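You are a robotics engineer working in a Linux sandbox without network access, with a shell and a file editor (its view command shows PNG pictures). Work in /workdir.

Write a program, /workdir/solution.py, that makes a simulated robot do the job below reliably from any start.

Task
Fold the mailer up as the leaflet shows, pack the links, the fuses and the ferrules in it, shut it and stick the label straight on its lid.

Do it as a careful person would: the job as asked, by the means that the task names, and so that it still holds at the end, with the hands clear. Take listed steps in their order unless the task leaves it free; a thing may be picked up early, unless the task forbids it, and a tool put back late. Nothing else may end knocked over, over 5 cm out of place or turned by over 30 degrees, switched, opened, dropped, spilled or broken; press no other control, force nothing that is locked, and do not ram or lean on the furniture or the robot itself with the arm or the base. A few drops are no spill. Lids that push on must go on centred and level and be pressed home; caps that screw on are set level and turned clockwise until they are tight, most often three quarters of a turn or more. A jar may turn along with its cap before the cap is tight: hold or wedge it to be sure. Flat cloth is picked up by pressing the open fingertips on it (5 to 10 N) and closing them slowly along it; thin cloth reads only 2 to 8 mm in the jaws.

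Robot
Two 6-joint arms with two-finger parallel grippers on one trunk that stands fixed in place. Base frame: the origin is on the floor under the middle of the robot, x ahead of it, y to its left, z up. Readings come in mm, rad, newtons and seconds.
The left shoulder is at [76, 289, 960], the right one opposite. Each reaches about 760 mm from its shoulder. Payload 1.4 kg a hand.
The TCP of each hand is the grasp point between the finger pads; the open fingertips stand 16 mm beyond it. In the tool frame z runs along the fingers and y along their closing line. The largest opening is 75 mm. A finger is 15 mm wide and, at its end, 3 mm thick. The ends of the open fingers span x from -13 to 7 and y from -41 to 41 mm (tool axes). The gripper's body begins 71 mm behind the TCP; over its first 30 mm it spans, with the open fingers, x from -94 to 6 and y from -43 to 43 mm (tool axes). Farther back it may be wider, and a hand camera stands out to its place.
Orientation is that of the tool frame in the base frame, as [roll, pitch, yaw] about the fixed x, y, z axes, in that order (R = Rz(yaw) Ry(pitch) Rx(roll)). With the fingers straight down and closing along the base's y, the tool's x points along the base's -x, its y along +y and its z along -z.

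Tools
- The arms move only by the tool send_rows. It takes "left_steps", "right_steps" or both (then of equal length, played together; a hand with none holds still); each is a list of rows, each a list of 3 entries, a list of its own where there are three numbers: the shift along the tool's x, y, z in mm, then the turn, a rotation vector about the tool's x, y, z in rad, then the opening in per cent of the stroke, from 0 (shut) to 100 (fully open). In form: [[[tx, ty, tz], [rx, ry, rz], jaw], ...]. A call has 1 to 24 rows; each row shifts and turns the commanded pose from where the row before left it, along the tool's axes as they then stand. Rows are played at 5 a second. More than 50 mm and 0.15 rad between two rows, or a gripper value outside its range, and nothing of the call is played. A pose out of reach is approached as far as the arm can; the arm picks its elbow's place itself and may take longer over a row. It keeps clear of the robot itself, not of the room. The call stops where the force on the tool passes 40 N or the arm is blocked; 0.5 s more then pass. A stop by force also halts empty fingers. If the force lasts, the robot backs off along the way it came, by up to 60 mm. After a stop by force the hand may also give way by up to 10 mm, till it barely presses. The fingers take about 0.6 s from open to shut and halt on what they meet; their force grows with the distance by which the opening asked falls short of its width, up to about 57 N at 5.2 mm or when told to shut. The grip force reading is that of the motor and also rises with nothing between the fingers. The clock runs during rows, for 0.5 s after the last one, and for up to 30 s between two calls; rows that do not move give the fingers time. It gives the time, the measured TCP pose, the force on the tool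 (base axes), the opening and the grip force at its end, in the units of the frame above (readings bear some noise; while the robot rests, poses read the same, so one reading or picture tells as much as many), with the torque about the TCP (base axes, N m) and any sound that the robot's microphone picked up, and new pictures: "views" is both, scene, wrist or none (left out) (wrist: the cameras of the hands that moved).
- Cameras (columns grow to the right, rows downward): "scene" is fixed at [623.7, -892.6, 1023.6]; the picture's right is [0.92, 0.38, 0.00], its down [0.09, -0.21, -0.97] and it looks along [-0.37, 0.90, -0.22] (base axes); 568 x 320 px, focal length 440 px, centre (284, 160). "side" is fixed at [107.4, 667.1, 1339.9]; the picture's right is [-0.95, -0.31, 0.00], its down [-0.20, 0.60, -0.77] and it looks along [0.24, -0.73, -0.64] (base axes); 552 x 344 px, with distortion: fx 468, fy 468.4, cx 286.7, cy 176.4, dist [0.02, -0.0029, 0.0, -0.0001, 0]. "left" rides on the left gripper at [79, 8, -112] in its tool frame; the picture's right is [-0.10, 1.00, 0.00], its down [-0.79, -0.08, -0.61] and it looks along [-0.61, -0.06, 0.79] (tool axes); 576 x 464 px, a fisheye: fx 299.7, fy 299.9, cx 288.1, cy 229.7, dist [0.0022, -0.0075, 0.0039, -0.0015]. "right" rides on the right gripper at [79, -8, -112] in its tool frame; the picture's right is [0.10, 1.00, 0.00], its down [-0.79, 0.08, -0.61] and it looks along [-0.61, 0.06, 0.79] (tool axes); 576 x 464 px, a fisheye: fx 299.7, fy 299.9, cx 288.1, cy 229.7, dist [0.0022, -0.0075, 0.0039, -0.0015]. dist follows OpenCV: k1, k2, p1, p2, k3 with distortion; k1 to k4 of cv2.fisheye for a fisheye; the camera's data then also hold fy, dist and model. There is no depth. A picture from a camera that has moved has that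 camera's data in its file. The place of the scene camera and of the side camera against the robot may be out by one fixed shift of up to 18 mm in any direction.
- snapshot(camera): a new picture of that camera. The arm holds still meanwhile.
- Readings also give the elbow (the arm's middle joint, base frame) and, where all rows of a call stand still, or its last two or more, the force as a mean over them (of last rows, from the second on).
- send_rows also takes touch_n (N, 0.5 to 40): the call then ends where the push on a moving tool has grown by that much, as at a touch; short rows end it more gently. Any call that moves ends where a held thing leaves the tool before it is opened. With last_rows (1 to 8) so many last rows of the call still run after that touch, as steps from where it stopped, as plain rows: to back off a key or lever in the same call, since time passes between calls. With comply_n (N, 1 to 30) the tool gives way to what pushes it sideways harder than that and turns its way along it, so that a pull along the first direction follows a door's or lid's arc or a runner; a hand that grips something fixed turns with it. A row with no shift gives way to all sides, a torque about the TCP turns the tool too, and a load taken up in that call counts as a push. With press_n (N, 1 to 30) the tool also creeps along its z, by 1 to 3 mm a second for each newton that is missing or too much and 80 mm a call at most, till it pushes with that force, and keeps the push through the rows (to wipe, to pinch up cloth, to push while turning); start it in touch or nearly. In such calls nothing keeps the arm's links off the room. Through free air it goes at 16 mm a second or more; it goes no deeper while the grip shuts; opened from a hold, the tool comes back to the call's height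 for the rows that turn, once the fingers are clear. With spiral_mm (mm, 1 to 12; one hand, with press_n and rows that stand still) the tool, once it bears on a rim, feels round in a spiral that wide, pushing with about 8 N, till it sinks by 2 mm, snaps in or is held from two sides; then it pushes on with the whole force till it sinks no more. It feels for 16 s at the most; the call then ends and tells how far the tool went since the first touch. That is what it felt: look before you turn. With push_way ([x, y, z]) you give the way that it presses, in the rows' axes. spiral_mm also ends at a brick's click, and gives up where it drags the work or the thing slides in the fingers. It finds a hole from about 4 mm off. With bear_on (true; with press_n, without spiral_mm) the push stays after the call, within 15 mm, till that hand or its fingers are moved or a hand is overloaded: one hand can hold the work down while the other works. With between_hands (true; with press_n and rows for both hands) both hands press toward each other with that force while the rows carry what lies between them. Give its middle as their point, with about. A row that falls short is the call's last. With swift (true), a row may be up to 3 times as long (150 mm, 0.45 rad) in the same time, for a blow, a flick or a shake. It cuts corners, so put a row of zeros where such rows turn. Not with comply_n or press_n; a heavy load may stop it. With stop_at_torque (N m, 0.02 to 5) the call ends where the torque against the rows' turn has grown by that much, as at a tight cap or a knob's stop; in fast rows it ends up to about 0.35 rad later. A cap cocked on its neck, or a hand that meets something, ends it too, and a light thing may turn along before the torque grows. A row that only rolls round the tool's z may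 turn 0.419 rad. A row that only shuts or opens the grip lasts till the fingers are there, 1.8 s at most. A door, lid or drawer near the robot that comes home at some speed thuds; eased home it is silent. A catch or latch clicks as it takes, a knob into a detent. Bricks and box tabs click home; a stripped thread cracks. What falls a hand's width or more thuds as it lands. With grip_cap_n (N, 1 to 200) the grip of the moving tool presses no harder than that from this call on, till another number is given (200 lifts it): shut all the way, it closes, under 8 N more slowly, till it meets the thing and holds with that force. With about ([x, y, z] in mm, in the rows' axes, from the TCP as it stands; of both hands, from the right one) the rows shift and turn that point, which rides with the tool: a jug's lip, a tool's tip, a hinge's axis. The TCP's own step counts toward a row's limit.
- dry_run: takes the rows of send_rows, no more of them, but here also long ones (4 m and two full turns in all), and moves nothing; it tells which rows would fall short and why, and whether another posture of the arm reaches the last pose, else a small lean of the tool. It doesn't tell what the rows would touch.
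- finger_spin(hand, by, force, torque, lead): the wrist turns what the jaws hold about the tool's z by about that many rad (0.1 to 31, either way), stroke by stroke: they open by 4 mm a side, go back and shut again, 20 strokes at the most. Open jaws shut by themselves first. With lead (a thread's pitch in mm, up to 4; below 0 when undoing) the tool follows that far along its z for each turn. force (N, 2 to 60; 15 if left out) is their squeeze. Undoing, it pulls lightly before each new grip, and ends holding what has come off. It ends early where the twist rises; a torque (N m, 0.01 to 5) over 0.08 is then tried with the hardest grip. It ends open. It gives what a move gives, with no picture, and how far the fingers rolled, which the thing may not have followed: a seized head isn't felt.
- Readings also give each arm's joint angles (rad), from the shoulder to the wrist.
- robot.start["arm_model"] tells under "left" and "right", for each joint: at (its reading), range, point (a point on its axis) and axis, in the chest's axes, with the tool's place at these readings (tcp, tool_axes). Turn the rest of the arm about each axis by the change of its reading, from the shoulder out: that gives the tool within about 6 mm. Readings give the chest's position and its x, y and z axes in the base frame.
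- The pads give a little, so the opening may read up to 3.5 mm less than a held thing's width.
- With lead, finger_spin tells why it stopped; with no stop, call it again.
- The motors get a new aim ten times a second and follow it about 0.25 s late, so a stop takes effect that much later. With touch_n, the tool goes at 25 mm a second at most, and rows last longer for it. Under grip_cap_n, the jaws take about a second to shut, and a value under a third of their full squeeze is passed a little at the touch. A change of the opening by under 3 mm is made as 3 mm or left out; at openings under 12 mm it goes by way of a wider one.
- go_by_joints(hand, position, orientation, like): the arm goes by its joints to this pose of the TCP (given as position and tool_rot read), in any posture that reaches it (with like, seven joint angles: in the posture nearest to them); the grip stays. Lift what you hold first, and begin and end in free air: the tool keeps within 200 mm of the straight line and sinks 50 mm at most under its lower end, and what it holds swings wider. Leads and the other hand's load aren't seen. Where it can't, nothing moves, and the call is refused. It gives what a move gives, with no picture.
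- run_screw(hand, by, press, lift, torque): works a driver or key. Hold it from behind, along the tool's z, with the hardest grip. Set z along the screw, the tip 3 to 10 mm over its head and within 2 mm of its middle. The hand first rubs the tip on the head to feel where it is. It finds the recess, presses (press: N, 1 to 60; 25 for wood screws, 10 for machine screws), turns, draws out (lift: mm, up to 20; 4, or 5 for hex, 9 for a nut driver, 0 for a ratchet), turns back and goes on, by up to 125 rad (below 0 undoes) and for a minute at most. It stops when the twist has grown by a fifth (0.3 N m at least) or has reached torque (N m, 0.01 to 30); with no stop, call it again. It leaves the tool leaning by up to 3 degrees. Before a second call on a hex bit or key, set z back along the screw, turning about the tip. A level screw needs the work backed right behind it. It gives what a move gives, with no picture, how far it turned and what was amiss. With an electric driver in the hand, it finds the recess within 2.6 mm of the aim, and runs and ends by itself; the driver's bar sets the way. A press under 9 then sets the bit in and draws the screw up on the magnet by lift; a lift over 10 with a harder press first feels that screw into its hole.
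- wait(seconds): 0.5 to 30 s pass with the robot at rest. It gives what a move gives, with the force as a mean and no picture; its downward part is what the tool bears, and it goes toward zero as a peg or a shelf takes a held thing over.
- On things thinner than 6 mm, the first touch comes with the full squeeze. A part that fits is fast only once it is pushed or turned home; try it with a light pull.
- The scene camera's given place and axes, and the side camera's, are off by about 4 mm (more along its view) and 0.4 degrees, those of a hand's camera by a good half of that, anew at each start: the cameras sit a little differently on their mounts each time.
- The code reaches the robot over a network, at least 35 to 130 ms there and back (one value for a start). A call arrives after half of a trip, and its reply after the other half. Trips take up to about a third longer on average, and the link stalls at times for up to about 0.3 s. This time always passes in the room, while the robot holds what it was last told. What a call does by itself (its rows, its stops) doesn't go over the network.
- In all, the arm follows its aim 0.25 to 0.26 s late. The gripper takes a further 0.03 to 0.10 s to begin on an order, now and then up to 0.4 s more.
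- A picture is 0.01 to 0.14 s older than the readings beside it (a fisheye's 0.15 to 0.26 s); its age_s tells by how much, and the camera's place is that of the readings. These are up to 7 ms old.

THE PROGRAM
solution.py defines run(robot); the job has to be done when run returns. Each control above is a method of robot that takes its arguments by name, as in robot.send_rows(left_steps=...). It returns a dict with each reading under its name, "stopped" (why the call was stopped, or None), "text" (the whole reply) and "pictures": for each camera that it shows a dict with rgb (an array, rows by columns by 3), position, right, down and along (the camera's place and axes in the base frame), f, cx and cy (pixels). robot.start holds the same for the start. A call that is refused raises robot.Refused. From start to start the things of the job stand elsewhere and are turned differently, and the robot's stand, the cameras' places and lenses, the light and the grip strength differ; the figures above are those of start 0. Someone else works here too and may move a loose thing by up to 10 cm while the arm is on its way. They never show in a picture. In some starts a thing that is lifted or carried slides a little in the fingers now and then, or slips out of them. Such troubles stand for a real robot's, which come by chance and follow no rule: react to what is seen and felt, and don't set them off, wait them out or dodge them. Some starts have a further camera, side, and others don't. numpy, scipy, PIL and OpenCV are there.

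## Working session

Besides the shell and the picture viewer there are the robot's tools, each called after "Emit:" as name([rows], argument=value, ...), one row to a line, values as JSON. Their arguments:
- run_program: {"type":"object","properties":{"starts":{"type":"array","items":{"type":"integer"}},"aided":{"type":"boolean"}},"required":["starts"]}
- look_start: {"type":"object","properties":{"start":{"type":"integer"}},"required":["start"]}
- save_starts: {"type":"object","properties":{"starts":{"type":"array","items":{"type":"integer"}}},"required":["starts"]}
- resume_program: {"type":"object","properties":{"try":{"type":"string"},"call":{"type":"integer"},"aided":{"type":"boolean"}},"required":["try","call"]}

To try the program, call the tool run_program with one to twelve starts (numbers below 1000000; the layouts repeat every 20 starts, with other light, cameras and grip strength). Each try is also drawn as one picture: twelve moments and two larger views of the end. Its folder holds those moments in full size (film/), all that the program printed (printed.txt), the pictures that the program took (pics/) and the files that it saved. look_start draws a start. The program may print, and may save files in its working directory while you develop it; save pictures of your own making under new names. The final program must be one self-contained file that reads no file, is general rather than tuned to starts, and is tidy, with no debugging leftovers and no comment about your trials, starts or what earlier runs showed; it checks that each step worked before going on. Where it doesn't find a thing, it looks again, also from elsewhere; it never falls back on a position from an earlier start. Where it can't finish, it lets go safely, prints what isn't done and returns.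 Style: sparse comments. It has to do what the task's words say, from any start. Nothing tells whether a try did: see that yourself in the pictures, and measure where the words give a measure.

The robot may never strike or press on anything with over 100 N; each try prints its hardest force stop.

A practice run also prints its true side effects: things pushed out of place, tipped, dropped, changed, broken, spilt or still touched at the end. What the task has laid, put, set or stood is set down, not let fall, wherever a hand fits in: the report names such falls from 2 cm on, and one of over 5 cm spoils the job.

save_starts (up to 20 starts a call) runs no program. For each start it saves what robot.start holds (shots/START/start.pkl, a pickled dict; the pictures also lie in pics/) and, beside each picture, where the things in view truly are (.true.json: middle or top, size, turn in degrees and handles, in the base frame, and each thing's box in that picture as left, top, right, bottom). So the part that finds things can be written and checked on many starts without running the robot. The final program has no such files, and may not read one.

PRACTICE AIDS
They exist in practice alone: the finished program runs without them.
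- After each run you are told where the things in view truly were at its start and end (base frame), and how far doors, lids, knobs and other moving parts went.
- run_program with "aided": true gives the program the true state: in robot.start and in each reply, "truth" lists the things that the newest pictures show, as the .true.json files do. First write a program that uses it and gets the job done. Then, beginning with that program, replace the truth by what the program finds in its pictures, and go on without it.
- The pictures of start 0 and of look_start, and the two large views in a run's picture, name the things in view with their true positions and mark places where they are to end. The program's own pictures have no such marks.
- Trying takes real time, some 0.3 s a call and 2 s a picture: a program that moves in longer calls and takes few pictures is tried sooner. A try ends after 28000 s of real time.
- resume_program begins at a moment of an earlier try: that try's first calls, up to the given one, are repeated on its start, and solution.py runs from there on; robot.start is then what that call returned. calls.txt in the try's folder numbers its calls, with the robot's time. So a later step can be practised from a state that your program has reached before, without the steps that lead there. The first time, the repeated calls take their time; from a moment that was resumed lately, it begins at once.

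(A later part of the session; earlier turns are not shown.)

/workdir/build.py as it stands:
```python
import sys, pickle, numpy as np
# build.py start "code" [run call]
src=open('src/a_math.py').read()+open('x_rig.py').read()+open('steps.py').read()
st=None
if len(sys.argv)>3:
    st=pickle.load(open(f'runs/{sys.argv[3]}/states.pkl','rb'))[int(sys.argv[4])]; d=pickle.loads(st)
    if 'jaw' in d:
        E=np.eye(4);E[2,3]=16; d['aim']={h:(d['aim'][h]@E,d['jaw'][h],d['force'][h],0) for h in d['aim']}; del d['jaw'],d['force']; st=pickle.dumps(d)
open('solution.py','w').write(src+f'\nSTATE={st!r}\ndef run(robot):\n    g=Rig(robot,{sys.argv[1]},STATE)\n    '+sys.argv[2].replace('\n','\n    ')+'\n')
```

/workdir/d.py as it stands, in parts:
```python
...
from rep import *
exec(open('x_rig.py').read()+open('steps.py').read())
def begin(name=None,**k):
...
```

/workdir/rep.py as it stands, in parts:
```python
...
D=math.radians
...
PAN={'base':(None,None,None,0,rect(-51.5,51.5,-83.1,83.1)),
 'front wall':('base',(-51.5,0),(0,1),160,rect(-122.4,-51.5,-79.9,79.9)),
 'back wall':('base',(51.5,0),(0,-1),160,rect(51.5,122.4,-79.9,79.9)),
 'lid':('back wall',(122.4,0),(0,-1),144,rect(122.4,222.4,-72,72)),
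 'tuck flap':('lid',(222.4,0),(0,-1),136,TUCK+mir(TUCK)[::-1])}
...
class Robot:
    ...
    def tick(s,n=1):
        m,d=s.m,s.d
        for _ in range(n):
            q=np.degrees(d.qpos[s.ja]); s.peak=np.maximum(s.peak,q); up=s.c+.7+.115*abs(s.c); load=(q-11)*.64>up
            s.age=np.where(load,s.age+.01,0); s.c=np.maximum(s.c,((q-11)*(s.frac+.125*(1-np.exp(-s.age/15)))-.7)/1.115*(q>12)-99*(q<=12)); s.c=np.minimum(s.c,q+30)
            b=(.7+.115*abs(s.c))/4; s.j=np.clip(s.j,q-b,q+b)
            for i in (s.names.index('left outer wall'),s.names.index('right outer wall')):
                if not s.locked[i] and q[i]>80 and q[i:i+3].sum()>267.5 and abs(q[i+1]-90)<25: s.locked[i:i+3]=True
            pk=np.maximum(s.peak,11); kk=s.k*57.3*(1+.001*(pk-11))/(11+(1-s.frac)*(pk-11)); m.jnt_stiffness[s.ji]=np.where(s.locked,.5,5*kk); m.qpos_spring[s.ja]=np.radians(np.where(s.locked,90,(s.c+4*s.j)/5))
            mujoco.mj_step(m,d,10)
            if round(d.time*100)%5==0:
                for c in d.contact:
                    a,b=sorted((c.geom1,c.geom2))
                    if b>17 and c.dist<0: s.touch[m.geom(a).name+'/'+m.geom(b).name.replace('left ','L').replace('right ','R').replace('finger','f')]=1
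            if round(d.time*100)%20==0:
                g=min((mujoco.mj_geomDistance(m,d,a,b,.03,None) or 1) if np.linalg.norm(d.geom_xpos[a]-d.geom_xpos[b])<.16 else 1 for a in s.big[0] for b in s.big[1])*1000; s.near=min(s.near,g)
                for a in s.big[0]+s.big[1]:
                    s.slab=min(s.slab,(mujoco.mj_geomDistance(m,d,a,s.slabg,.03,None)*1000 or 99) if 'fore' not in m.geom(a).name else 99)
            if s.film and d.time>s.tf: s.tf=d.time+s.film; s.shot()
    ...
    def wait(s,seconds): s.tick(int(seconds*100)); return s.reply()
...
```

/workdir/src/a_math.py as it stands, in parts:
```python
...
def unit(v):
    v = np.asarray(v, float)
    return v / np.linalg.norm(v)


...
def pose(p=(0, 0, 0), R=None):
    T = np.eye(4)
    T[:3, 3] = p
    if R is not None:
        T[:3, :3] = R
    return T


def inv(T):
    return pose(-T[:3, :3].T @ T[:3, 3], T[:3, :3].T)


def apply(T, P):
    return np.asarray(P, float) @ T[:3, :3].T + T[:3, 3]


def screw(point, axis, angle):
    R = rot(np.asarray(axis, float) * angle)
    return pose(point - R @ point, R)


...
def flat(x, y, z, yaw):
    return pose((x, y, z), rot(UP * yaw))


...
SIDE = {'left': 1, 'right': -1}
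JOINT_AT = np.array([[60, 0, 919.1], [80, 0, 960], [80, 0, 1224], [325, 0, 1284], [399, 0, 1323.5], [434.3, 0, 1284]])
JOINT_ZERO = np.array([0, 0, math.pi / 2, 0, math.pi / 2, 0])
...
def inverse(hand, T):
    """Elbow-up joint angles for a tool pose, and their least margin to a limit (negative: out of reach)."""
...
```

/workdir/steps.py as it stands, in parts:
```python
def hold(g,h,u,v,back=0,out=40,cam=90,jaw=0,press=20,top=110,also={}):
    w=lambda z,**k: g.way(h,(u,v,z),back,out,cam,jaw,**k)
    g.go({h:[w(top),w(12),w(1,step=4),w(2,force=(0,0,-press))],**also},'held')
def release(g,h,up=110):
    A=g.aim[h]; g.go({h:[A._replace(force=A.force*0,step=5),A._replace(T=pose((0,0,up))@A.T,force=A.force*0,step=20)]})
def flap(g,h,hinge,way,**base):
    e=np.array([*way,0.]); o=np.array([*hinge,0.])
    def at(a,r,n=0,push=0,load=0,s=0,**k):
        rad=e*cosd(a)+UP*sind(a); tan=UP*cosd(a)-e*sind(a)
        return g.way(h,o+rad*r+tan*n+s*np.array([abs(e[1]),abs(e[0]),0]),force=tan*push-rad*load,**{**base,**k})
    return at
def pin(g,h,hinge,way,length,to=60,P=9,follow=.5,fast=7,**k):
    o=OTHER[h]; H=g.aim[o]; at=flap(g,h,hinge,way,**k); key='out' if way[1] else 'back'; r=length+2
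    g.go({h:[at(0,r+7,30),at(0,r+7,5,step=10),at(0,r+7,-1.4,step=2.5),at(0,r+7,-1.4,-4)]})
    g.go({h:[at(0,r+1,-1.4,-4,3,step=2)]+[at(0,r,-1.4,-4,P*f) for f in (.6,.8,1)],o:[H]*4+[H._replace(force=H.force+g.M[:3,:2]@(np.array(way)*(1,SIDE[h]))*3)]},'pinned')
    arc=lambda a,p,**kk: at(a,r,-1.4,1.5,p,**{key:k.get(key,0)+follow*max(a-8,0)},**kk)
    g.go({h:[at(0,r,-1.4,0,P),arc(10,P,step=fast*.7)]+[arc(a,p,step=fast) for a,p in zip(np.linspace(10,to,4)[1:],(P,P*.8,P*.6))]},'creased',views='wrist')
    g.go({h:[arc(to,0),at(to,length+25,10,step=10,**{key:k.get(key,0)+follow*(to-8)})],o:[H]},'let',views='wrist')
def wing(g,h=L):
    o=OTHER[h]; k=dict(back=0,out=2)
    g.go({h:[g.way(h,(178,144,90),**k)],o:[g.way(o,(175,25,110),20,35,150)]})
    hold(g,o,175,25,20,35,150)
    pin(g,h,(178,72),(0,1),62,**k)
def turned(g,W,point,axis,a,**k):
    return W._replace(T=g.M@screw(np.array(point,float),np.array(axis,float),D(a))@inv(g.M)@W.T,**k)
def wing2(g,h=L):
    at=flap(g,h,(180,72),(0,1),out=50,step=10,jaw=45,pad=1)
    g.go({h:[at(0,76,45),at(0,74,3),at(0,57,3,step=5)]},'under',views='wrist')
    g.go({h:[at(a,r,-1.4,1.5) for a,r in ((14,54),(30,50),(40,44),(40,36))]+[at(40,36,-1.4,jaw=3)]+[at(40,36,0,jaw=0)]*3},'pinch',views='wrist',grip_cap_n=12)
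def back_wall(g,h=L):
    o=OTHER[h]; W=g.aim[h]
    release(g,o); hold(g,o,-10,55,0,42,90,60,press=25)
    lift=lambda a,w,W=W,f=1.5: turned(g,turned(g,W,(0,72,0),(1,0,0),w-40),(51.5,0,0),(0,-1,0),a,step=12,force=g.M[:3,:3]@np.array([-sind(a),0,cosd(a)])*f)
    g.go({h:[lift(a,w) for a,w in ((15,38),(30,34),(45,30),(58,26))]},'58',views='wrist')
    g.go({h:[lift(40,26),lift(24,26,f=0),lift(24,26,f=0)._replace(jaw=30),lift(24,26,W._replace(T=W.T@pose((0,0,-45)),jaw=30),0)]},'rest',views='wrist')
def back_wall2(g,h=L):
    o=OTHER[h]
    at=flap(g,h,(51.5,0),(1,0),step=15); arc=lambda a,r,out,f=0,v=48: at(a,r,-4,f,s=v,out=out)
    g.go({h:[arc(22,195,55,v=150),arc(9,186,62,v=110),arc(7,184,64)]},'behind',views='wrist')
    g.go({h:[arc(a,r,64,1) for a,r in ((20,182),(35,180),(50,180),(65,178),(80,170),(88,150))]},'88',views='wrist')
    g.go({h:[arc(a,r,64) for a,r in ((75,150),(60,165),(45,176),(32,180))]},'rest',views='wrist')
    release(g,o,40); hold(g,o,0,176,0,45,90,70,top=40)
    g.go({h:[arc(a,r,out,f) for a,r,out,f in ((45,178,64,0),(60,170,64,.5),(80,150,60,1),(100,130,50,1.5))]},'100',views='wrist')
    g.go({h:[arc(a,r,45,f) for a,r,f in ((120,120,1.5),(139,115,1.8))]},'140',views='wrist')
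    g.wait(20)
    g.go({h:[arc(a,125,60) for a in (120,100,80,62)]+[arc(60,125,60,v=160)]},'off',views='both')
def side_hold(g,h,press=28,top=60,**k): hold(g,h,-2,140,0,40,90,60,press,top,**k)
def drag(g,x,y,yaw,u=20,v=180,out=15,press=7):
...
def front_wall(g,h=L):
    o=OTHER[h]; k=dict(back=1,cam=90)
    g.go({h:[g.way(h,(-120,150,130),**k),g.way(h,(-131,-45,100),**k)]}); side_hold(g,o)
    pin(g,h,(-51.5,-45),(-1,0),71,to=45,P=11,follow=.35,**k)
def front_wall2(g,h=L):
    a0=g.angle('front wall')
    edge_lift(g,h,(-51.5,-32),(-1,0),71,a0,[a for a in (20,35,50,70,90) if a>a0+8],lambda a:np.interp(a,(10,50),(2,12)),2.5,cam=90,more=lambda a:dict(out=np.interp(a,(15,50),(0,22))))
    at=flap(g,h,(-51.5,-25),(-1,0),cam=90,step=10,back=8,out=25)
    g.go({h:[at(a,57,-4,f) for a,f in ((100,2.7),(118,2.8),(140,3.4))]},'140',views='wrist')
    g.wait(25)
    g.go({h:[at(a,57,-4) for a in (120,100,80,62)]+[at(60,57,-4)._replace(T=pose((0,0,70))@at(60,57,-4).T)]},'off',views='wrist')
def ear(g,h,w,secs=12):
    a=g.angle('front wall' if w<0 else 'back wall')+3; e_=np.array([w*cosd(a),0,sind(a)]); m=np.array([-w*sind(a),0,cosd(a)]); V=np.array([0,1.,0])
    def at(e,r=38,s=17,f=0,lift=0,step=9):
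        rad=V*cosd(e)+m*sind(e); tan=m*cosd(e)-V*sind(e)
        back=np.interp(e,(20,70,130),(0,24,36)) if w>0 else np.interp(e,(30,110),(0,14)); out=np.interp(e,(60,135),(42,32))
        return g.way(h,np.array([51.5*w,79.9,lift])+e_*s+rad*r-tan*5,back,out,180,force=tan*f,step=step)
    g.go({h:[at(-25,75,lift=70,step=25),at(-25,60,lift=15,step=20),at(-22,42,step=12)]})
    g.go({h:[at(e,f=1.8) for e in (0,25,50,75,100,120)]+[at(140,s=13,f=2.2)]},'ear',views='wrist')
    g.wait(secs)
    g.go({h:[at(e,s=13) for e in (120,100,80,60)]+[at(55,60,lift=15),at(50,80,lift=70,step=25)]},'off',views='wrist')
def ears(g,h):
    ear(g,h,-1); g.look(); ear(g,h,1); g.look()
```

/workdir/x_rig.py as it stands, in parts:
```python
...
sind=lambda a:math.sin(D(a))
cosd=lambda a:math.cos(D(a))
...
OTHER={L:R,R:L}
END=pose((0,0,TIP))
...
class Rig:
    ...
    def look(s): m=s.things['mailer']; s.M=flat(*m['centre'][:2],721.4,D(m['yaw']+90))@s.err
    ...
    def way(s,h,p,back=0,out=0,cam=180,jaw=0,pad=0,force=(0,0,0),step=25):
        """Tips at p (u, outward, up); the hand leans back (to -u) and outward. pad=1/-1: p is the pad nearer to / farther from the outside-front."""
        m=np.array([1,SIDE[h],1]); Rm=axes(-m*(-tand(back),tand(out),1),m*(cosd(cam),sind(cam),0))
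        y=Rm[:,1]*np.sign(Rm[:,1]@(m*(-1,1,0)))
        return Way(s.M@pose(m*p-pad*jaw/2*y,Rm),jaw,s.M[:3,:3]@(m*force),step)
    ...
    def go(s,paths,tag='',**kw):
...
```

```bash
cd /workdir && cat > scan.py <<'E'
from d import *
from matplotlib.path import Path as _P
E
python3 -c "import matplotlib" 2>/dev/null || echo nompl
cat > scan.py <<'E'
from d import *
FP=np.array([(0,2,-3.5),(16,4.5,-13),(30,7,-22),(50,15,-38),(68,23,-62),(76,23.5,-94),(87,23.5,-94)])
def _grid(P,st=5):
    P=np.array(P,float); G=np.stack(np.meshgrid(np.arange(P[:,0].min(),P[:,0].max(),st),np.arange(P[:,1].min(),P[:,1].max(),st)),-1).reshape(-1,2)
    G=G[[cv2.pointPolygonTest(np.float32(P),tuple(map(float,p)),False)>0 for p in G]]
    Ed=np.vstack([np.linspace(a,b,int(np.linalg.norm(a-b)/2)+2) for a,b in zip(P,np.roll(P,1,0))]); G=np.vstack([G.reshape(-1,2),Ed]); return np.c_[G,np.zeros(len(G))]
GRID={n:_grid(PAN[n][4]) for n in PAN}
def frames(ang):
    F={'base':np.eye(4)}
    for n,(par,at,ax,_,_) in PAN.items():
        if par: F[n]=F[par]@screw(np.array([*at,0.]),np.array([*ax,0.]),D(ang(n)))
    return F
def card(M,**A):
    def ang(n):
        a=0
        for k,v in A.items():
            if k.replace('_',' ') in n and not(k=='lid' and n!='lid'): a=v
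        return a
    F=frames(ang); return {n:apply(M@F[n],GRID[n]) for n in PAN}
def seg(P,a,b): t=np.clip((P-a)@(b-a)/((b-a)@(b-a)),0,1); return np.linalg.norm(P-a-t[:,None]*(b-a),axis=1)
def box(P,c,h): q=abs(P-c)-h; return np.linalg.norm(np.maximum(q,0),axis=1)+np.minimum(q.max(1),0)
def cyl(P,a,b,r):
    e=unit(b-a); t=(P-a)@e; q=np.c_[np.linalg.norm(P-a-t[:,None]*e,axis=1)-r,abs(t-np.linalg.norm(b-a)/2)-np.linalg.norm(b-a)/2]; return np.linalg.norm(np.maximum(q,0),axis=1)+np.minimum(q.max(1),0)
def links(h,T):
    q,mg=inverse(h,T); A=pose((0,300*SIDE[h],0)); ways=np.array([[0,0,-SIDE[h]],[0,1,0],[0,1,0],[0,1,0]],float); out=[]
    for at,w,a in zip(JOINT_AT,ways,q-JOINT_ZERO): A=A@screw(at,w,a); out.append(A)
    return apply(out[2],[(140,0,1284),(325,0,1284)]),apply(out[3],[(399,0,1320),(399,0,1380)]),apply(out[3],[(325,0,1284),(399,0,1330)]),mg
def sdf(h,w,P,tip=12):
    T=w.T@inv(END); Q=apply(inv(T),P); d=16-Q[:,2]; y=abs(Q[:,1])-w.jaw/2; fo,mo,li,mg=links(h,T); A=np.array
    q=np.c_[np.maximum(tip-d,d-87),np.maximum(Q[:,0]-6,(np.interp(d,FP[:,0],FP[:,2])-Q[:,0])*.75),np.maximum(-y,(y-np.interp(d,FP[:,0],FP[:,1]))*.95)]
    return {'finger':np.linalg.norm(np.maximum(q,0),axis=1)+np.minimum(q.max(1),0),'palm':box(Q,(-44,0,-82),(50,42,11)),'neck':cyl(Q,A([-44,0,-90.]),A([-44,0,-190.]),29),'camera':np.minimum(box(Q,(84,8*SIDE[h],-118),(12,12,12)),seg(Q,A([-20,0,-118.]),A([79,8*SIDE[h],-118.]))-4),'motor':np.minimum(cyl(P,*mo,30),seg(P,*li)-28),'fore':seg(P,*fo)-30}
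def skin(h,w):
    T=w.T@inv(END); fo,mo,li,mg=links(h,T); j=w.jaw/2
    P=[(x,s*(j+t),16-d) for d,t,x0 in FP for x in (x0,(x0+6)/2,6) for s in (1,-1)]+[(x,y,z) for x in (-94,-44,6) for y in (-42,0,42) for z in (-71,-93)]+[(84+a,8*SIDE[h]+b,-118+c) for a in (-12,12) for b in (-12,12) for c in (-12,12)]
    B=np.vstack([apply(T,[(-44,0,z) for z in range(-110,-171,-20)]),np.linspace(mo[0],mo[0]+(mo[1]-mo[0])*.7,3),np.linspace(*li,3)]); F=np.linspace(*fo,8)
    return np.vstack([apply(T,P),B,F]),np.r_[np.zeros(len(P)),np.full(len(B)+len(F),30)],mg
def least(ways,C,skip=(),tip=12,n=1):
    o=[]; names=[k for k in C if k not in skip]; P=np.vstack([C[k] for k in names]); who=np.repeat(names,[len(C[k]) for k in names]); S={h:skin(h,w) for h,w in ways.items()}
    for h,w in ways.items():
        for k,v in sdf(h,w,P,tip).items(): i=v.argmin(); o.append((v[i]-1.4,h[0].upper()+k+'/'+who[i].replace('left ','L').replace('right ','R').replace(' wall','')))
        Q,rad,mg=S[h]; o+=[(mg*200,h[0]+'joint'),((box(Q,(72,0,825),(100,400,35))-rad)[:-8].min()-12,h[0]+'slab'),((Q[:,2]-rad)[18:].min()-720,h[0]+'table')]
        if OTHER[h] in ways: Q,rad,_=S[OTHER[h]]; o.append((min((v-rad).min() for v in sdf(h,w,Q,0).values())-20,'arms'))
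    o=[(round(a),b) for a,b in sorted(o)]; return o[0] if n==1 else o[:n]
def rig(x=372,y=0,yaw=0):
    g=Rig.__new__(Rig); g.M=flat(x,y,721.4,D(yaw)); return g
E
python3 - <<'E'
from scan import *
g=rig()
for w in (-1,1):
  for e in (-20,0,50,100,140):
    a=84; n='left_'+('front' if w<0 else 'back')+'_ear'; C=card(g.M,back_wall=84,front_wall=84,left_lid_wing=20,**{'left_front_ear':80*(w>0),n:max(e,0)})
    e_=np.array([w*cosd(a),0,sind(a)]); m=np.array([-w*sind(a),0,cosd(a)]); V=np.array([0,1.,0]); rad=V*cosd(e)+m*sind(e); tan=m*cosd(e)-V*sind(e)
    res=[]
    for b in (-10,0,10,20,30,40,48):
      for o in (10,20,30,40,48):
        for c in (180,150,120,90):
          W={L:g.way(L,np.array([51.5*w,79.9,0])+e_*16+rad*39-tan*5,b,o,c)}; k=least(W,C,[n.replace('_',' '),'base','left outer wall']); k2=least(W,{n:C[n.replace('_',' ')]})
          res.append((min(k[0],k2[0]*4+20),b,o,c,k[1]))
    res.sort(reverse=True); print(w,e,res[:4],'| cam180',[x[:3] for x in res if x[3]==180][:5])
E
```

```text
nompl
-1 -20 [(36, 10, 40, 90, 'Lfinger/front'), (34, 20, 40, 120, 'lslab'), (32, 0, 40, 90, 'Lfinger/front'), (31, 30, 40, 120, 'lslab')] | cam180 [(16, 0, 48), (8, 0, 40), (8, -10, 48), (4, 10, 48), (4, -10, 40)]
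-1 0 [(28, 20, 48, 90, 'ltable'), (28, 20, 40, 90, 'Lfinger/Lwall top'), (28, 20, 30, 90, 'Lfinger/front'), (21, 30, 48, 90, 'lslab')] | cam180 [(12, 10, 48), (12, 0, 48), (12, -10, 48), (8, 10, 40), (8, 0, 40)]
-1 50 [(33, 20, 48, 90, 'Lfinger/front'), (31, 30, 40, 120, 'Lfinger/front'), (31, 10, 48, 90, 'ltable'), (30, 30, 48, 90, 'Lfinger/front')] | cam180 [(28, 20, 48), (20, 10, 48), (19, 30, 48), (16, 0, 48), (15, 20, 40)]
-1 100 [(23, 10, 48, 90, 'Lfinger/front'), (22, 30, 48, 120, 'ltable'), (20, 10, 40, 90, 'Lfinger/front'), (19, 40, 48, 180, 'lslab')] | cam180 [(19, 40, 48), (14, 40, 40), (10, 48, 48), (8, 48, 40), (8, 30, 20)]
-1 140 [(15, 0, 48, 90, 'Lfinger/front'), (14, 0, 40, 90, 'Lfinger/front'), (11, -10, 48, 90, 'Lmotor/Llid wing'), (8, 10, 40, 120, 'Lfinger/front')] | cam180 [(5, 30, 48), (1, 30, 40), (1, 20, 30), (-1, 20, 40), (-3, 40, 48)]
1 -20 [(34, -10, 48, 180, 'Lfinger/Lwall top'), (34, -10, 48, 150, 'Lpalm/Llid wing'), (34, -10, 40, 180, 'Lpalm/Llid wing'), (32, 0, 48, 180, 'Lpalm/Llid wing')] | cam180 [(34, -10, 48), (34, -10, 40), (32, 0, 48), (30, -10, 30), (26, 10, 48)]
1 0 [(20, -10, 48, 120, 'Lpalm/Llid wing'), (16, 0, 48, 120, 'Lpalm/Llid wing'), (16, -10, 48, 150, 'Lfinger/Lwall top'), (15, -10, 40, 120, 'Lpalm/Llid wing')] | cam180 [(14, -10, 20), (12, 48, 48), (12, 40, 48), (12, 30, 48), (12, 20, 48)]
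1 50 [(24, 48, 48, 180, 'Lfinger/Lfront ear'), (24, 40, 48, 180, 'Lpalm/Llid wing'), (22, 30, 48, 180, 'Lpalm/Llid wing'), (20, 48, 40, 180, 'Lpalm/Llid wing')] | cam180 [(24, 48, 48), (24, 40, 48), (22, 30, 48), (20, 48, 40), (19, 20, 48)]
1 100 [(3, 40, 48, 180, 'Lfinger/Lfront ear'), (2, 20, 30, 120, 'Lfinger/Lfront ear'), (1, 10, 48, 90, 'Lpalm/Llid wing'), (1, 10, 40, 90, 'Lpalm/Llid wing')] | cam180 [(3, 40, 48), (-1, 48, 48), (-2, 40, 40), (-3, 30, 48), (-4, 48, 40)]
1 140 [(16, 20, 10, 90, 'Lpalm/Lfront ear'), (8, 20, 20, 90, 'Lfinger/Lfront ear'), (6, 30, 20, 120, 'Lpalm/front'), (5, 30, 10, 120, 'Lpalm/front')] | cam180 [(0, 40, 10), (-4, 48, 10), (-6, 40, 20), (-7, 48, 48), (-9, 30, 10)]
```

```bash
cd /workdir && python3 - <<'E'
from scan import *
g=rig()
for w in (1,-1):
  for e in (0,35,70,105,140):
    a=84; n='left_'+('front' if w<0 else 'back')+'_ear'; C=card(g.M,back_wall=84,front_wall=84,left_lid_wing=20,**{'left_back_ear':82*(w<0),n:max(e,0)})
    e_=np.array([w*cosd(a),0,sind(a)]); m=np.array([-w*sind(a),0,cosd(a)]); V=np.array([0,1.,0]); rad=V*cosd(e)+m*sind(e); tan=m*cosd(e)-V*sind(e)
    res=[]
    for b in (0,10,20,30,40):
      for o in (10,20,30,42):
        for c in (180,150,120,90):
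          W={L:g.way(L,np.array([51.5*w,79.9,0])+e_*16+rad*36-tan*5,b,o,c)}; k=least(W,C,[n.replace('_',' '),'base','left outer wall']); k2=least(W,{n:C[n.replace('_',' ')]})
          res.append((min(k[0],k2[0]*4+24),b,o,c))
    res.sort(reverse=True); print(w,e,*[f'{k}:{b},{o},{c}' for k,b,o,c in res[:11]])
E
```

```text
1 0 12:40,42,180 12:40,42,90 12:30,42,180 12:20,42,180 12:10,42,180 12:0,42,180 9:40,30,90 8:40,20,90 8:40,10,90 8:10,42,150 8:0,42,150
1 35 12:40,42,180 12:30,42,180 11:20,42,180 10:10,42,180 10:0,42,180 8:40,42,90 8:40,30,120 8:30,42,90 8:30,30,90 8:30,20,90 8:30,10,90
1 70 16:30,42,90 11:40,42,180 10:20,42,90 8:30,30,120 8:30,30,90 7:40,42,120 7:30,20,90 5:40,42,90 5:30,10,90 4:40,20,150 4:30,42,180
1 105 12:20,42,90 12:20,30,90 12:20,20,90 8:30,42,120 8:20,10,90 7:30,20,120 6:40,10,180 6:30,30,120 5:30,42,90 4:40,20,150 4:30,10,120
1 140 20:20,10,90 16:20,20,90 9:20,30,90 8:30,30,120 7:30,42,120 7:30,20,120 7:30,10,120 6:40,20,150 5:30,42,90 5:30,30,90 5:30,20,90
-1 0 28:20,42,90 27:20,30,90 24:30,30,120 21:30,20,120 20:30,42,120 20:30,30,90 20:30,20,90 19:30,42,90 17:20,20,90 15:40,42,120 15:30,10,90
-1 35 32:30,42,120 32:10,42,90 30:20,42,90 28:30,42,90 25:40,42,120 24:20,42,120 21:20,42,150 21:20,30,90 20:30,30,120 20:20,42,180 19:30,30,90
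-1 70 27:10,42,90 25:30,42,120 24:40,42,150 20:40,30,150 20:20,42,90 20:0,42,90 18:30,42,180 17:30,42,150 16:30,42,90 16:20,30,120 16:10,30,90
-1 105 17:20,42,120 16:10,42,90 16:0,42,90 12:40,42,180 12:30,42,120 12:20,30,120 12:10,30,120 11:40,42,150 7:30,30,180 7:0,30,90 6:30,30,150
-1 140 13:0,42,90 9:10,42,120 6:0,30,90 4:0,20,90 3:20,30,180 3:10,42,90 3:10,20,120 2:10,30,120 1:30,42,180 1:20,42,120 0:20,42,180
```

```bash
cd /workdir; python3 - <<'E'
s=open('steps.py').read()
s=s.replace("back=np.interp(e,(20,70,130),(0,24,36)) if w>0 else np.interp(e,(30,110),(0,14)); out=np.interp(e,(60,135),(42,32))","back,out=[np.interp(e,(0,70,105,140),x) for x in (((38,30,20,20),(38,35,25,14)) if w>0 else ((15,10,5,0),(32,36,38,38)))]")
s=s.replace("back,out,180,force=tan*f","back,out,90,force=tan*f").replace("def at(e,r=38,s=17","def at(e,r=36,s=17")
s=s.replace("[at(-25,75,lift=70,step=25),at(-25,60,lift=15,step=20),at(-22,42,step=12)]","[at(-15,75,lift=70,step=25),at(-12,68,lift=10,step=20),at(-14,54,step=12),at(-8,40)]")
s=s.replace("ear(g,h,-1); g.look(); ear(g,h,1)","ear(g,h,1); g.look(); ear(g,h,-1)")
s=s.replace("pin(g,h,(178,72),(0,1),62,**k)","pin(g,h,(178,72),(0,1),62,to=42,**k)")
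s=s.replace("side_hold(g,h,press=28,top=60,**k): hold(g,h,-2,140,0,40","side_hold(g,h,press=28,top=60,**k): hold(g,h,-8,145,0,40")
open('steps.py','w').write(s)
E
python3 d.py "r,g=begin('front'); r.views=((140,25),); g.look(); ears(g,L); release(g,R,60); side_hold(g,L,20); ears(g,R); keep('ears',r,g)" | tail -16 | sed 's/[LR]outer.[LR]f0[+-]//g'
```

```text
33 l e[ 4 12 0] F[ 4 2 -4] [0 0] -2 back=77 front=78 Lback_ear=2 Llid_wing=26 [  Lback_ear/Lf0+]
34 ear l e[6 1 5] F[-5 6 4] [0 0] -2 back=71 front=78 Lback_ear=140 Llid_wing=26 [Lback_ear/Lf0+  ]
36 off l e[0 0 1] F[ 4 -3 -3] [ 2 -1] -3 back=72 front=78 Lback_ear=78 Llid_wing=26 [Lback_ear/Lf0+   Lback_ear/Lf0-]
37 l e[0 0 0] F[-3 3 4] [0 0] -3 back=72 front=78 Lback_ear=78 Llid_wing=26 [ ]
38 ear l e[-3 3 0] F[-3 5 4] [0 0] -3 back=72 front=82 Lback_ear=78 Lfront_ear=140 Llid_wing=26 [  Lfront_ear/Lf1+ Lfront_ear/Lf0+ Lfront_ear/Lf0- Lfront_ear/Lf1-]
40 off l e[2 0 2] F[ 0 -1 -2] [-2 0] -2 back=72 front=77 Lback_ear=78 Lfront_ear=78 Llid_wing=26 [Lfront_ear/Lf0-   Lfront_ear/Lf0+]
41 r e[1 1 1] F[ 0 0 -2] [0 0] -2 back=72 front=77 Lback_ear=78 Lfront_ear=78 Llid_wing=26 [ ]
42 held l e[-1 1 2] F[ 1 0 22] [0 0] -2 back=72 front=77 Lback_ear=78 Lfront_ear=78 Llid_wing=26 [ ]
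43 r e[ 4 -12 -1] F[ 4 -2 -4] [0 0] -2 back=72 front=77 Lback_ear=78 Lfront_ear=78 Llid_wing=26 [  Rback_ear/Rf0-]
44 ear r e[ 6 -1 4] F[-5 -6 4] [1 0] -2 back=69 front=77 Lback_ear=78 Lfront_ear=78 Llid_wing=26 Rback_ear=139 [Rback_ear/Rf0-  ]
46 off r e[0 0 1] F[ 3 3 -2] [4 1] -1 back=70 front=77 Lback_ear=78 Lfront_ear=78 Llid_wing=26 Rback_ear=77 [Rback_ear/Rf0-   Rback_ear/Rf0+]
47 r e[0 0 0] F[-3 -3 4] [0 0] -1 back=70 front=77 Lback_ear=78 Lfront_ear=78 Llid_wing=26 Rback_ear=77 [ ]
48 ear r e[-3 -4 -1] F[-3 -6 5] [1 0] -1 back=70 front=82 Lback_ear=78 Lfront_ear=78 Llid_wing=26 Rback_ear=77 Rfront_ear=140 [  Rfront_ear/Rf1- Rfront_ear/Rf0- Rfront_ear/Rf0+ Rfront_ear/Rf1+]
50 off r e[2 0 2] F[ 0 1 -2] [-2 1] -2 back=70 front=76 Lback_ear=78 Lfront_ear=78 Llid_wing=26 Rback_ear=77 Rfront_ear=78 [Rfront_ear/Rf0+   Rfront_ear/Rf0-]
```

```bash
cd /workdir && python3 - <<'E'
s=open('steps.py').read()
s=s.replace("back,out=[np.interp(e,(0,70,105,140),x) for x in (((38,30,20,20),(38,35,25,14)) if w>0 else ((15,10,5,0),(32,36,38,38)))]","back,out,cam=[np.interp(e,(0,40,75,105,140),x) for x in (((10,38,36,20,20),(42,42,38,25,14),(180,180,95,90,90)) if w>0 else ((15,12,10,5,0),(32,34,36,38,38),[90]*5))]")
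s=s.replace("back,out,90,force=tan*f","back,out,cam,force=tan*f").replace("for e in (0,25,50,75,100,120)]","for e in (0,20,40,58,75,100,120)]").replace("(120,100,80,60)]+[at(55,60,lift=15),at(50,80,lift=70,step=25)]","(120,100,75)]+[at(75,36,s=13)._replace(T=pose(g.M[:3,:3]@(0,SIDE[h]*v,z))@at(75,36,s=13).T,step=20) for v,z in ((25,5),(60,70))]")
open('steps.py','w').write(s)
E
python3 d.py "r,g=begin('front'); r.views=((140,25),); g.look(); ears(g,L); release(g,R,60); side_hold(g,L,20); ears(g,R); keep('ears',r,g)" | tail -16 | sed 's/[LR]outer.[LR]f0[+-]//g' | grep -v held | cut -c1-200; python3 build.py 16 "g.look(); ears(g,L); release(g,R,60); side_hold(g,L,20); ears(g,R)" 033_start16 44
```

```text
33 l e[ 2 3 -1] F[ 6 1 -2] [0 0] -2 back=73 front=78 Llid_wing=23 [  Llid_wing/Lf2+ Llid_wing/Lf1- Llid_wing/Lf0- Lback_ear/Lf0-]
35 ear l e[ 4 -1 3] F[-5 5 3] [ 0 -1] -2 back=67 front=78 Lback_ear=139 Llid_wing=42 [Lback_ear/Lf0-   Llid_wing/Lf3- Llid_wing/Lf4- Llid_wing/Lpalm Rlid_wing/Rf4-  Rlid_wing/Rf3- Llid_wing/Lf3+ Llid_
37 off l e[1 0 2] F[ 0 -1 -4] [ 2 -1] -3 back=68 front=78 Lback_ear=79 Llid_wing=42 [Lback_ear/Lf0+   Lback_ear/Lf0-]
38 l e[0 0 0] F[-3 3 4] [0 0] -3 back=68 front=78 Lback_ear=79 Llid_wing=42 [ ]
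39 ear l e[-3 3 0] F[-3 5 4] [1 0] -3 back=68 front=82 Lback_ear=79 Lfront_ear=140 Llid_wing=42 [  Lfront_ear/Lf1+ Lfront_ear/Lf0+ Lfront_ear/Lf0- Lfront_ear/Lf1-]
41 off l e[2 0 2] F[ 0 -1 -3] [-2 0] -2 back=68 front=77 Lback_ear=79 Lfront_ear=78 Llid_wing=42 [Lfront_ear/Lf0-   Lfront_ear/Lf0+]
42 r e[1 0 1] F[ 0 0 -2] [0 0] -2 back=68 front=77 Lback_ear=79 Lfront_ear=78 Llid_wing=42 [ ]
44 r e[ 2 -3 -1] F[ 6 -1 -3] [0 0] -2 back=68 front=77 Lback_ear=79 Lfront_ear=78 Llid_wing=42 [  Rback_ear/Rf0+]
46 ear r e[ 7 -6 4] F[-4 -6 4] [1 1] -2 back=74 front=77 Lback_ear=79 Lfront_ear=78 Llid_wing=42 Rback_ear=136 [Rback_ear/Rf0+  ][Rback_ear/Rf0+   Rback_ear/Rf0-]
48 off r e[0 0 1] F[ 1 2 -4] [5 2] -1 back=74 front=77 Lback_ear=79 Lfront_ear=78 Llid_wing=42 Rback_ear=77 [Rback_ear/Rf0-   Rback_ear/Rf0+]
49 r e[0 0 0] F[-3 -3 4] [0 0] -1 back=74 front=77 Lback_ear=79 Lfront_ear=78 Llid_wing=42 Rback_ear=77 [ ]
50 ear r e[-3 -5 -1] F[-3 -6 5] [1 0] 0 back=74 front=82 Lback_ear=79 Lfront_ear=78 Llid_wing=42 Rback_ear=77 Rfront_ear=140 [  Rfront_ear/Rf1- Rfront_ear/Rf0- Rfront_ear/Rf0+ Rfront_ear/Rf1+]
52 off r e[2 0 2] F[ 0 1 -3] [-2 1] -1 back=74 front=76 Lback_ear=79 Lfront_ear=78 Llid_wing=42 Rback_ear=77 Rfront_ear=78 [Rfront_ear/Rf0+   Rfront_ear/Rf0-]
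```

```bash
cd /workdir; python3 - <<'E'
s=open('steps.py').read()
i=s.index('def wing('); j=s.index('def back_wall2')
s=s[:i]+'''def turned(g,W,point,axis,a,**k):
    return W._replace(T=g.M@screw(np.array(point,float),np.array(axis,float),D(a))@inv(g.M)@W.T,**k)
def handle(g,h=L):
    o=OTHER[h]; k=dict(back=0,out=2)
    g.go({h:[g.way(h,(84,137,90),**k)],o:[g.way(o,(88,30,110),10,40,150)]})
    hold(g,o,88,30,10,40,150)
    pin(g,h,(84,79.9),(0,1),47,to=50,**k)
def handle2(g,h=L):
    at=flap(g,h,(92,79.9),(0,1),out=48,back=-12,step=8,jaw=40,pad=1)
    g.go({h:[at(0,62,45),at(0,60,4),at(0,44,3,step=5)]},'under',views='wrist')
    g.go({h:[at(a,r,-1.4,1.5) for a,r in ((14,41),(30,37),(42,32),(42,26))]+[at(42,26,-1.4,jaw=3)]+[at(42,26,0,jaw=0)]*3},'pinch',views='wrist',grip_cap_n=35)
def back_wall(g,h=L):
    o=OTHER[h]; W=g.aim[h]
    release(g,o,60); hold(g,o,-10,45,0,42,90,60,press=25,top=60)
    lift=lambda a,W=W,f=1: turned(g,W,(51.5,0,0),(0,-1,0),a,step=12,force=g.M[:3,:3]@np.array([-sind(a),0,cosd(a)])*f)
    g.go({h:[lift(a) for a in (15,30,45,58)]},'58',views='wrist'); g.wait(3)
    g.go({h:[lift(40),lift(24,f=0),lift(24,f=0)._replace(jaw=30),lift(24,W._replace(T=W.T@pose((0,0,-45)),jaw=30),0)]},'rest',views='wrist')
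'''+s[j:]
s=s.replace("arc=lambda a,r,out,f=0,v=48: at(a,r,-4,f,s=v,out=out)","arc=lambda a,r,out,f=0,v=48: at(a,r,-4,f,s=v,out=out,back=np.interp(a,(35,80),(30,0)))")
s=s.replace("[arc(22,195,55,v=150),arc(9,186,62,v=110),arc(7,184,64)]","[arc(28,130,55,v=185),arc(12,175,62,v=150),arc(7,192,64,v=80),arc(7,192,64)]").replace("((20,182),(35,180),(50,180),(65,178),(80,170),(88,150))","((20,190),(35,186),(50,182),(65,178),(80,170),(88,150))").replace("(45,176),(32,180))","(45,180),(30,186))").replace("((45,178,64,0)","((45,182,64,0)")
open('steps.py','w').write(s)
E
python3 d.py "r,g=begin(x=324,y=10,yaw=3); r.views=((140,25),); handle(g); g.look(); handle2(g); back_wall(g); g.look(); back_wall2(g); keep('back',r,g)" | tail -20 | sed 's/[LR]inner.[LR]f0[+-]//g' | grep -v held | cut -c1-200
```

```text
3 l e[0 0 0] F[1 0 7] [0 0] 3  [back/Rf0- table/Lf0+]
4 pinned l e[0 0 0] F[-6 12 6] r e[-2 0 2] F[-2 -4 22] [0 0] 3  [table/Lf0+ back/Rf0- Lback_ear/Lf0-]
5 creased l e[ 0 1 -3] F[5 3 0] [0 0] 3 Lback_ear=48 [table/Lf0+ back/Rf0- Lback_ear/Lf0-]
6 let l e[ 0 -2 2] F[ 0 -1 -2] r e[-2 1 2] F[-2 -1 22] [0 0] 3 Lback_ear=20 [back/Rf0- Lback_ear/Lf0-]
7 under l e[-1 0 -1] F[2 1 1] [0 0] 3 Lback_ear=20 [back/Rf0-]
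8 pinch l e[0 0 0] F[-5 0 2] [0 0] 3 Lback_ear=41 [back/Rf0- Lback_ear/Lf0+ Lback_ear/Lf0-]
9 r e[1 2 3] F[ 0 0 -2] [-3 7] 0 Lback_ear=41 [back/Rf0- Lback_ear/Lf0+ Lback_ear/Lf0-]
12 58 l e[-1 2 5] F[ 0 7 12] [-11  6] 5 back=56 Lback_ear=41 [ Lback_ear/Lf0+ Lback_ear/Lf0- Lback_ear/Lf1+ Lback_ear/Lf1-]
14 rest l e[1 1 1] F[ 5 0 -2] [-10  6] 4 back=21 Lback_ear=20 [ Lback_ear/Lf0+ Lback_ear/Lf1+ Lback_ear/Lf0- Lback_ear/Lf1-]
15 behind l e[-1 -2 0] F[-6 1 4] [0 0] 4 back=21 Lback_ear=20 
16 88 l e[ 3 -2 9] F[6 1 1] [0 0] 4 back=82 Lback_ear=20 lid=10 [ tuck_flap/Lf0- lid/Lf0+ lid/Lf0- tuck_flap/Lf0+ Llid_wing/Lf0+ lid/Rf4-]
17 rest l e[ 0 0 -1] F[-5 0 2] [0 0] 4 back=35 Lback_ear=20 [ lid/Lf0+ lid/Lf0- tuck_flap/Lf0-]
18 r e[2 0 1] F[ 0 0 -3] [0 0] 4 back=35 Lback_ear=20 [ tuck_flap/Lf0-]
20 100 l e[ 0 -2 4] F[7 0 0] [-3 0] 5 back=95 Lback_ear=20 lid=8 [  tuck_flap/Lf0- lid/Lf0- lid/Lf1- lid/Lf0+ Llid_wing/Lf0+ Llid_wing/Lf1+]
21 140 l e[-2 -2 3] F[1 2 7] [-5 0] 6 back=133 Lback_ear=3 lid=11 [lid/Lf0+  ] SLAB15
23 off l e[1 1 0] F[-5 -3 2] [-22  2] 12 back=74 Lback_ear=15 [lid/Lf0+   lid/Lf0- lid/Lf1- Llid_wing/Lf2-] SLAB13
```

```bash
cd /workdir && python3 - <<'E'
s=open('steps.py').read()
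s=s.replace("    release(g,o,60); hold(g,o,-10,45,0,42,90,60,press=25,top=60)\n","")
s=s.replace("def handle2(g,h=L):\n","def handle2(g,h=L):\n    o=OTHER[h]; release(g,o,60); hold(g,o,-12,52,0,42,90,60,press=28,top=60)\n")
s=s.replace("out=48,back=-12,step=8","out=45,back=-24,step=8").replace("(42,32),(42,26))]+[at(42,26,-1.4,jaw=3)]+[at(42,26,0,jaw=0)]*3","(45,32),(45,26))]+[at(45,26,-1.4,jaw=3)]+[at(45,26,0,jaw=0)]*3").replace("(15,30,45,58)","(15,30,45,56)")
open('steps.py','w').write(s)
E
python3 d.py "r,g=begin(x=324,y=10,yaw=3); r.views=((140,25),); g.quiet=1; handle(g); g.look(); r.frames=[]; g.quiet=0; handle2(g); back_wall(g); keep('b1',r,g)" | tail -6 | sed 's/[LR]inner.[LR]f0[+-]//g' | cut -c1-200
python3 - <<'E'
from scan import *
g=rig(300,0)
for back in (-12,-24,-35):
  at=flap(g,L,(92,79.9),(0,1),out=45,back=back,step=8,jaw=40,pad=1); W=at(45,26,0,jaw=0); H=g.way(R,(-12,52,0),0,42,90,60)
  print(back,least({L:at(0,44,3)},card(g.M),['left back ear'],n=2),[ (a,least({L:turned(g,W,(51.5,0,0),(0,-1,0),a),R:H},card(g.M,back_wall=a,left_back_ear=45),['left back ear','base'],tip=30)) for a in (0,45,56,66)])
E
```

```text
9 held r e[-1 0 3] F[ 0 -1 31] [0 0] 3 Lback_ear=20 
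10 under l e[-1 -1 0] F[-7 0 3] [0 0] 3 Lback_ear=20 
11 pinch l e[-1 1 1] F[-6 0 3] [0 0] 3 Lback_ear=45 [ Lback_ear/Lf0+ Lback_ear/Lf0-]
12 58 l e[0 1 0] F[ 5 0 -4] [0 0] 3 back=55 Lback_ear=46 [ Lback_ear/Lf0+ Lback_ear/Lf0-]
14 rest l e[1 1 1] F[ 0 -1 -2] [0 0] 3 back=20 Lback_ear=21 [ Lback_ear/Lf0+ Lback_ear/Lf0-]

-12 [(25, 'ltable'), (35, 'Lfinger/Louter')] [(0, (17, 'Rfinger/front')), (45, (17, 'Rfinger/front')), (56, (17, 'Rfinger/front')), (66, (9, 'ltable'))]
-24 [(19, 'ltable'), (33, 'Lfinger/Llid wing')] [(0, (17, 'Rfinger/front')), (45, (17, 'Rfinger/front')), (56, (17, 'Rfinger/front')), (66, (17, 'Rfinger/front'))]
-35 [(6, 'ltable'), (26, 'Lfinger/Llid wing')] [(0, (16, 'ltable')), (45, (17, 'Rfinger/front')), (56, (17, 'Rfinger/front')), (66, (17, 'Rfinger/front'))]
```

```bash
cd /workdir && sed -i 's/for a in (15,30,45,56)/for a in (15,30,45,63)/; s/g.wait(20)/g.wait(25)/' steps.py && cat >> steps.py <<'E'
def first_half(g):
    handle(g); g.look(); handle2(g); back_wall(g); g.look(); back_wall2(g); release(g,R,40); g.look()
    drag(g,372,10,0); g.look(); front_wall(g); g.look(); front_wall2(g); g.look()
    ears(g,L); release(g,R,60); side_hold(g,L,20); ears(g,R)
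E
time python3 d.py "r,g=begin(x=324,y=10,yaw=3); r.views=((140,25),); first_half(g); keep('ears',r,g)" | sed 's/[LR]\(inner\|outer\).[LR]f0[+-]//g' | grep -E "wing|ARMS|SLAB|LIMIT|off|Trace|Error" | cut -c1-230;  python3 build.py 16 "g.look(); release(g,R); first_half(g)" 013_start16 2
```

```text
16 88 l e[ 2 -2 9] F[6 1 1] [0 0] 3 back=83 Lback_ear=21 lid=10 [ tuck_flap/Lf0- lid/Lf0+ lid/Lf0- Llid_wing/Lf0+]
17 rest l e[ 0 0 -1] F[-5 0 2] [0 0] 3 back=35 Lback_ear=20 [ lid/Lf0+ lid/Lf0- Llid_wing/Lf0+ tuck_flap/Lf0-]
20 100 l e[ 0 -2 4] F[7 0 0] [-3 -1] 4 back=95 Lback_ear=21 lid=8 [  tuck_flap/Lf0- lid/Lf0- lid/Lf1- lid/Lf0+ Llid_wing/Lf0+ Llid_wing/Lf1+]
23 off l e[1 2 0] F[-6 -3 2] [-27  2] 12 back=74 Lback_ear=15 [lid/Lf0+   lid/Lf0- Llid_wing/Lf2- lid/Lf2-]
26 down l e[-1 0 0] F[1 0 9] r e[-1 0 0] F[ 1 -1 9] [0 0] 12 back=74 Lback_ear=15 [ ] SLAB-0
27 drag l e[-19 10 -2] F[-7 1 9] r e[-7 -3 0] F[-6 -1 10] [32 -6] 7 back=74 Lback_ear=15 [  table/Lf0+] SLAB1
34 l e[0 0 0] F[1 0 6] [0 0] 10 back=74 Lback_ear=15 [  table/Lf0-] SLAB-4
35 pinned l e[2 1 0] F[-13  3  6] r e[0 0 2] F[ 3 0 30] [3 0] 9 back=74 Lback_ear=15 [table/Lf0-   front/Lf0+] ARMS22 SLAB-3
36 creased l e[25 4 -3] F[ 2 -4 -2] [12 0] 6 back=74 front=10 Lback_ear=15 [table/Lf0- front/Lf0+  ] ARMS16 SLAB3
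37 let l e[2 0 2] F[ 0 1 -2] r e[0 0 2] F[ 0 0 29] [12 -1] 6 back=74 front=10 Lback_ear=15 [ ] ARMS17 SLAB7
38 l e[1 1 0] F[ 0 -1 2] [0 0] 6 back=74 front=10 Lback_ear=15 [ ] SLAB-1
40 up l e[-1 -2 3] F[-6 4 3] [5 0] 4 back=74 front=85 Lback_ear=15 [  table/Lf0- front/Lf0+] ARMS23 SLAB-1[front/Lf0+  ]
43 off l e[ 0 -1 1] F[ 1 0 -3] [9 0] 3 back=74 front=78 Lback_ear=15 [front/Lf0+  ]
48 off l e[1 0 1] F[ 0 -2 -5] [ 4 -2] 1 back=71 front=78 Lback_ear=77 [Lback_ear/Lf0+  ]
52 off l e[1 0 1] F[ 1 -1 -3] [-1 -1] 1 back=71 front=76 Lback_ear=77 Lfront_ear=78 [Lfront_ear/Lf0-   Lfront_ear/Lf0+]
59 off r e[1 0 1] F[ 0 2 -4] [3 2] 2 back=71 front=76 Lback_ear=77 Lfront_ear=78 Rback_ear=80 [Rback_ear/Rf0-  ]
63 off r e[1 0 1] F[ 0 1 -3] [-3 1] 1 back=71 front=76 Lback_ear=77 Lfront_ear=78 Rback_ear=80 Rfront_ear=78 [Rfront_ear/Rf0+   Rfront_ear/Rf0-]
real	1m25.404s
user	1m25.455s
sys	0m0.076s
```

Emit:
resume_program(try="013_start16", call=2, aided=true)

```text
start 16: the program crashed; ended at 215 s after 49 calls; force stops 1, the hardest at 62 N; side effects: mb box right side is still touched; picture: runs/034_start16/film.png
truly, at the start (base frame, mm): mailer middle [324.0, 10.0, 721.0], turned -87.0 degrees; links middle [565.0, -179.0, 737.0], turned -4.0 degrees; mailer inside top [328.0, 10.0, 723.0], turned -87.0 degrees; fuses middle [560.0, -257.0, 737.0], turned -4.0 degrees; ferrules middle [554.0, -334.0, 737.0], turned -4.0 degrees; label middle [441.0, 424.0, 795.0], turned -91.0 degrees; mailer left outer wall middle [318.0, 129.0, 721.0], turned to -0.0 degrees (shut 90.0, open 0.0); mailer left wall top middle [316.0, 168.0, 721.0], turned to -0.0 degrees (shut 90.0, open 0.0); mailer left back ear middle [404.0, 117.0, 721.0], turned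 to 0.0 degrees (shut 90.0, open 0.0); mailer left front ear middle [233.0, 109.0, 721.0], turned to -0.0 degrees (shut 90.0, open 0.0); mailer left inner wall middle [314.0, 206.0, 721.0], turned to -0.0 degrees (shut 90.0, open 0.0); mailer back wall middle [411.0, 15.0, 721.0], turned to -0.0 degrees (shut 90.0, open 0.0); mailer front wall middle [237.0, 6.0, 721.0], turned to 0.0 degrees (shut 90.0, open 0.0); mailer left lid wing middle [491.0, 117.0, 721.0], turned to 0.0 degrees (shut 90.0, open 0.0); mailer lid middle [496.0, 19.0, 721.0], turned to -0.0 degrees (shut 90.0, open 0.0); mailer right outer wall middle [330.0, -109.0, 721.0], turned to -0.0 degrees (shut 90.0, open 0.0)
truly, at the end (base frame, mm): mailer middle [383.0, 12.0, 722.0], turned -94.0 degrees; links middle [565.0, -179.0, 737.0], turned -4.0 degrees; mailer inside top [387.0, 12.0, 723.0], turned -94.0 degrees; fuses middle [560.0, -257.0, 737.0], turned -4.0 degrees; ferrules middle [554.0, -334.0, 737.0], turned -4.0 degrees; label middle [441.0, 424.0, 795.0], turned -91.0 degrees; mailer right wall top middle [372.0, -145.0, 722.0], turned to 0.4 degrees (shut 90.0, open 0.0); mailer right inner wall middle [369.0, -183.0, 722.0], turned to 0.1 degrees (shut 90.0, open 0.0); mailer right outer wall middle [375.0, -106.0, 721.0], turned to -0.0 degrees (shut 90.0, open 0.0); mailer left front ear middle [306.0, 121.0, 722.0], turned to 0.4 degrees (shut 90.0, open 0.0); mailer left wall top middle [395.0, 170.0, 722.0], turned to -0.0 degrees (shut 90.0, open 0.0); mailer left outer wall middle [392.0, 131.0, 722.0], turned to 0.1 degrees (shut 90.0, open 0.0); mailer left inner wall middle [398.0, 207.0, 722.0], turned to 0.1 degrees (shut 90.0, open 0.0); mailer right back ear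 middle [440.0, -95.0, 753.0], turned to -1.1 degrees (shut 90.0, open 0.0); mailer right front ear middle [291.0, -84.0, 722.0], turned to 1.4 degrees (shut 90.0, open 0.0); mailer left back ear middle [432.0, 89.0, 762.0], turned to 90.1 degrees (shut 90.0, open 0.0)
truly, parts that move: mailer left outer wall turns from 90 (shut) to 0 (open) degrees: -0 at the start, -1.5 to 0.1 on the way, 0.1 at the end; mailer left wall top turns from 90 (shut) to 0 (open) degrees: -0 at the start, -0.1 to 1.3 on the way, -0 at the end; mailer left back ear turns from 90 (shut) to 0 (open) degrees: 0 at the start, -4.2 to 151 on the way, 90.1 at the end; mailer left front ear turns from 90 (shut) to 0 (open) degrees: -0 at the start, -0 to 0.5 on the way, 0.4 at the end; mailer left inner wall turns from 90 (shut) to 0 (open) degrees: -0 at the start, -0 to 1.3 on the way, 0.1 at the end; mailer back wall turns from 90 (shut) to 0 (open) degrees: -0 at the start, -0 to 137.7 on the way, 68.5 at the end; mailer front wall turns from 90 (shut) to 0 (open) degrees: 0 at the start, 0 to 0.1 on the way, 0.1 at the end; mailer left lid wing turns from 90 (shut) to 0 (open) degrees: 0 at the start, -1.5 to 0.3 on the way, -1.5 at the end
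short
```

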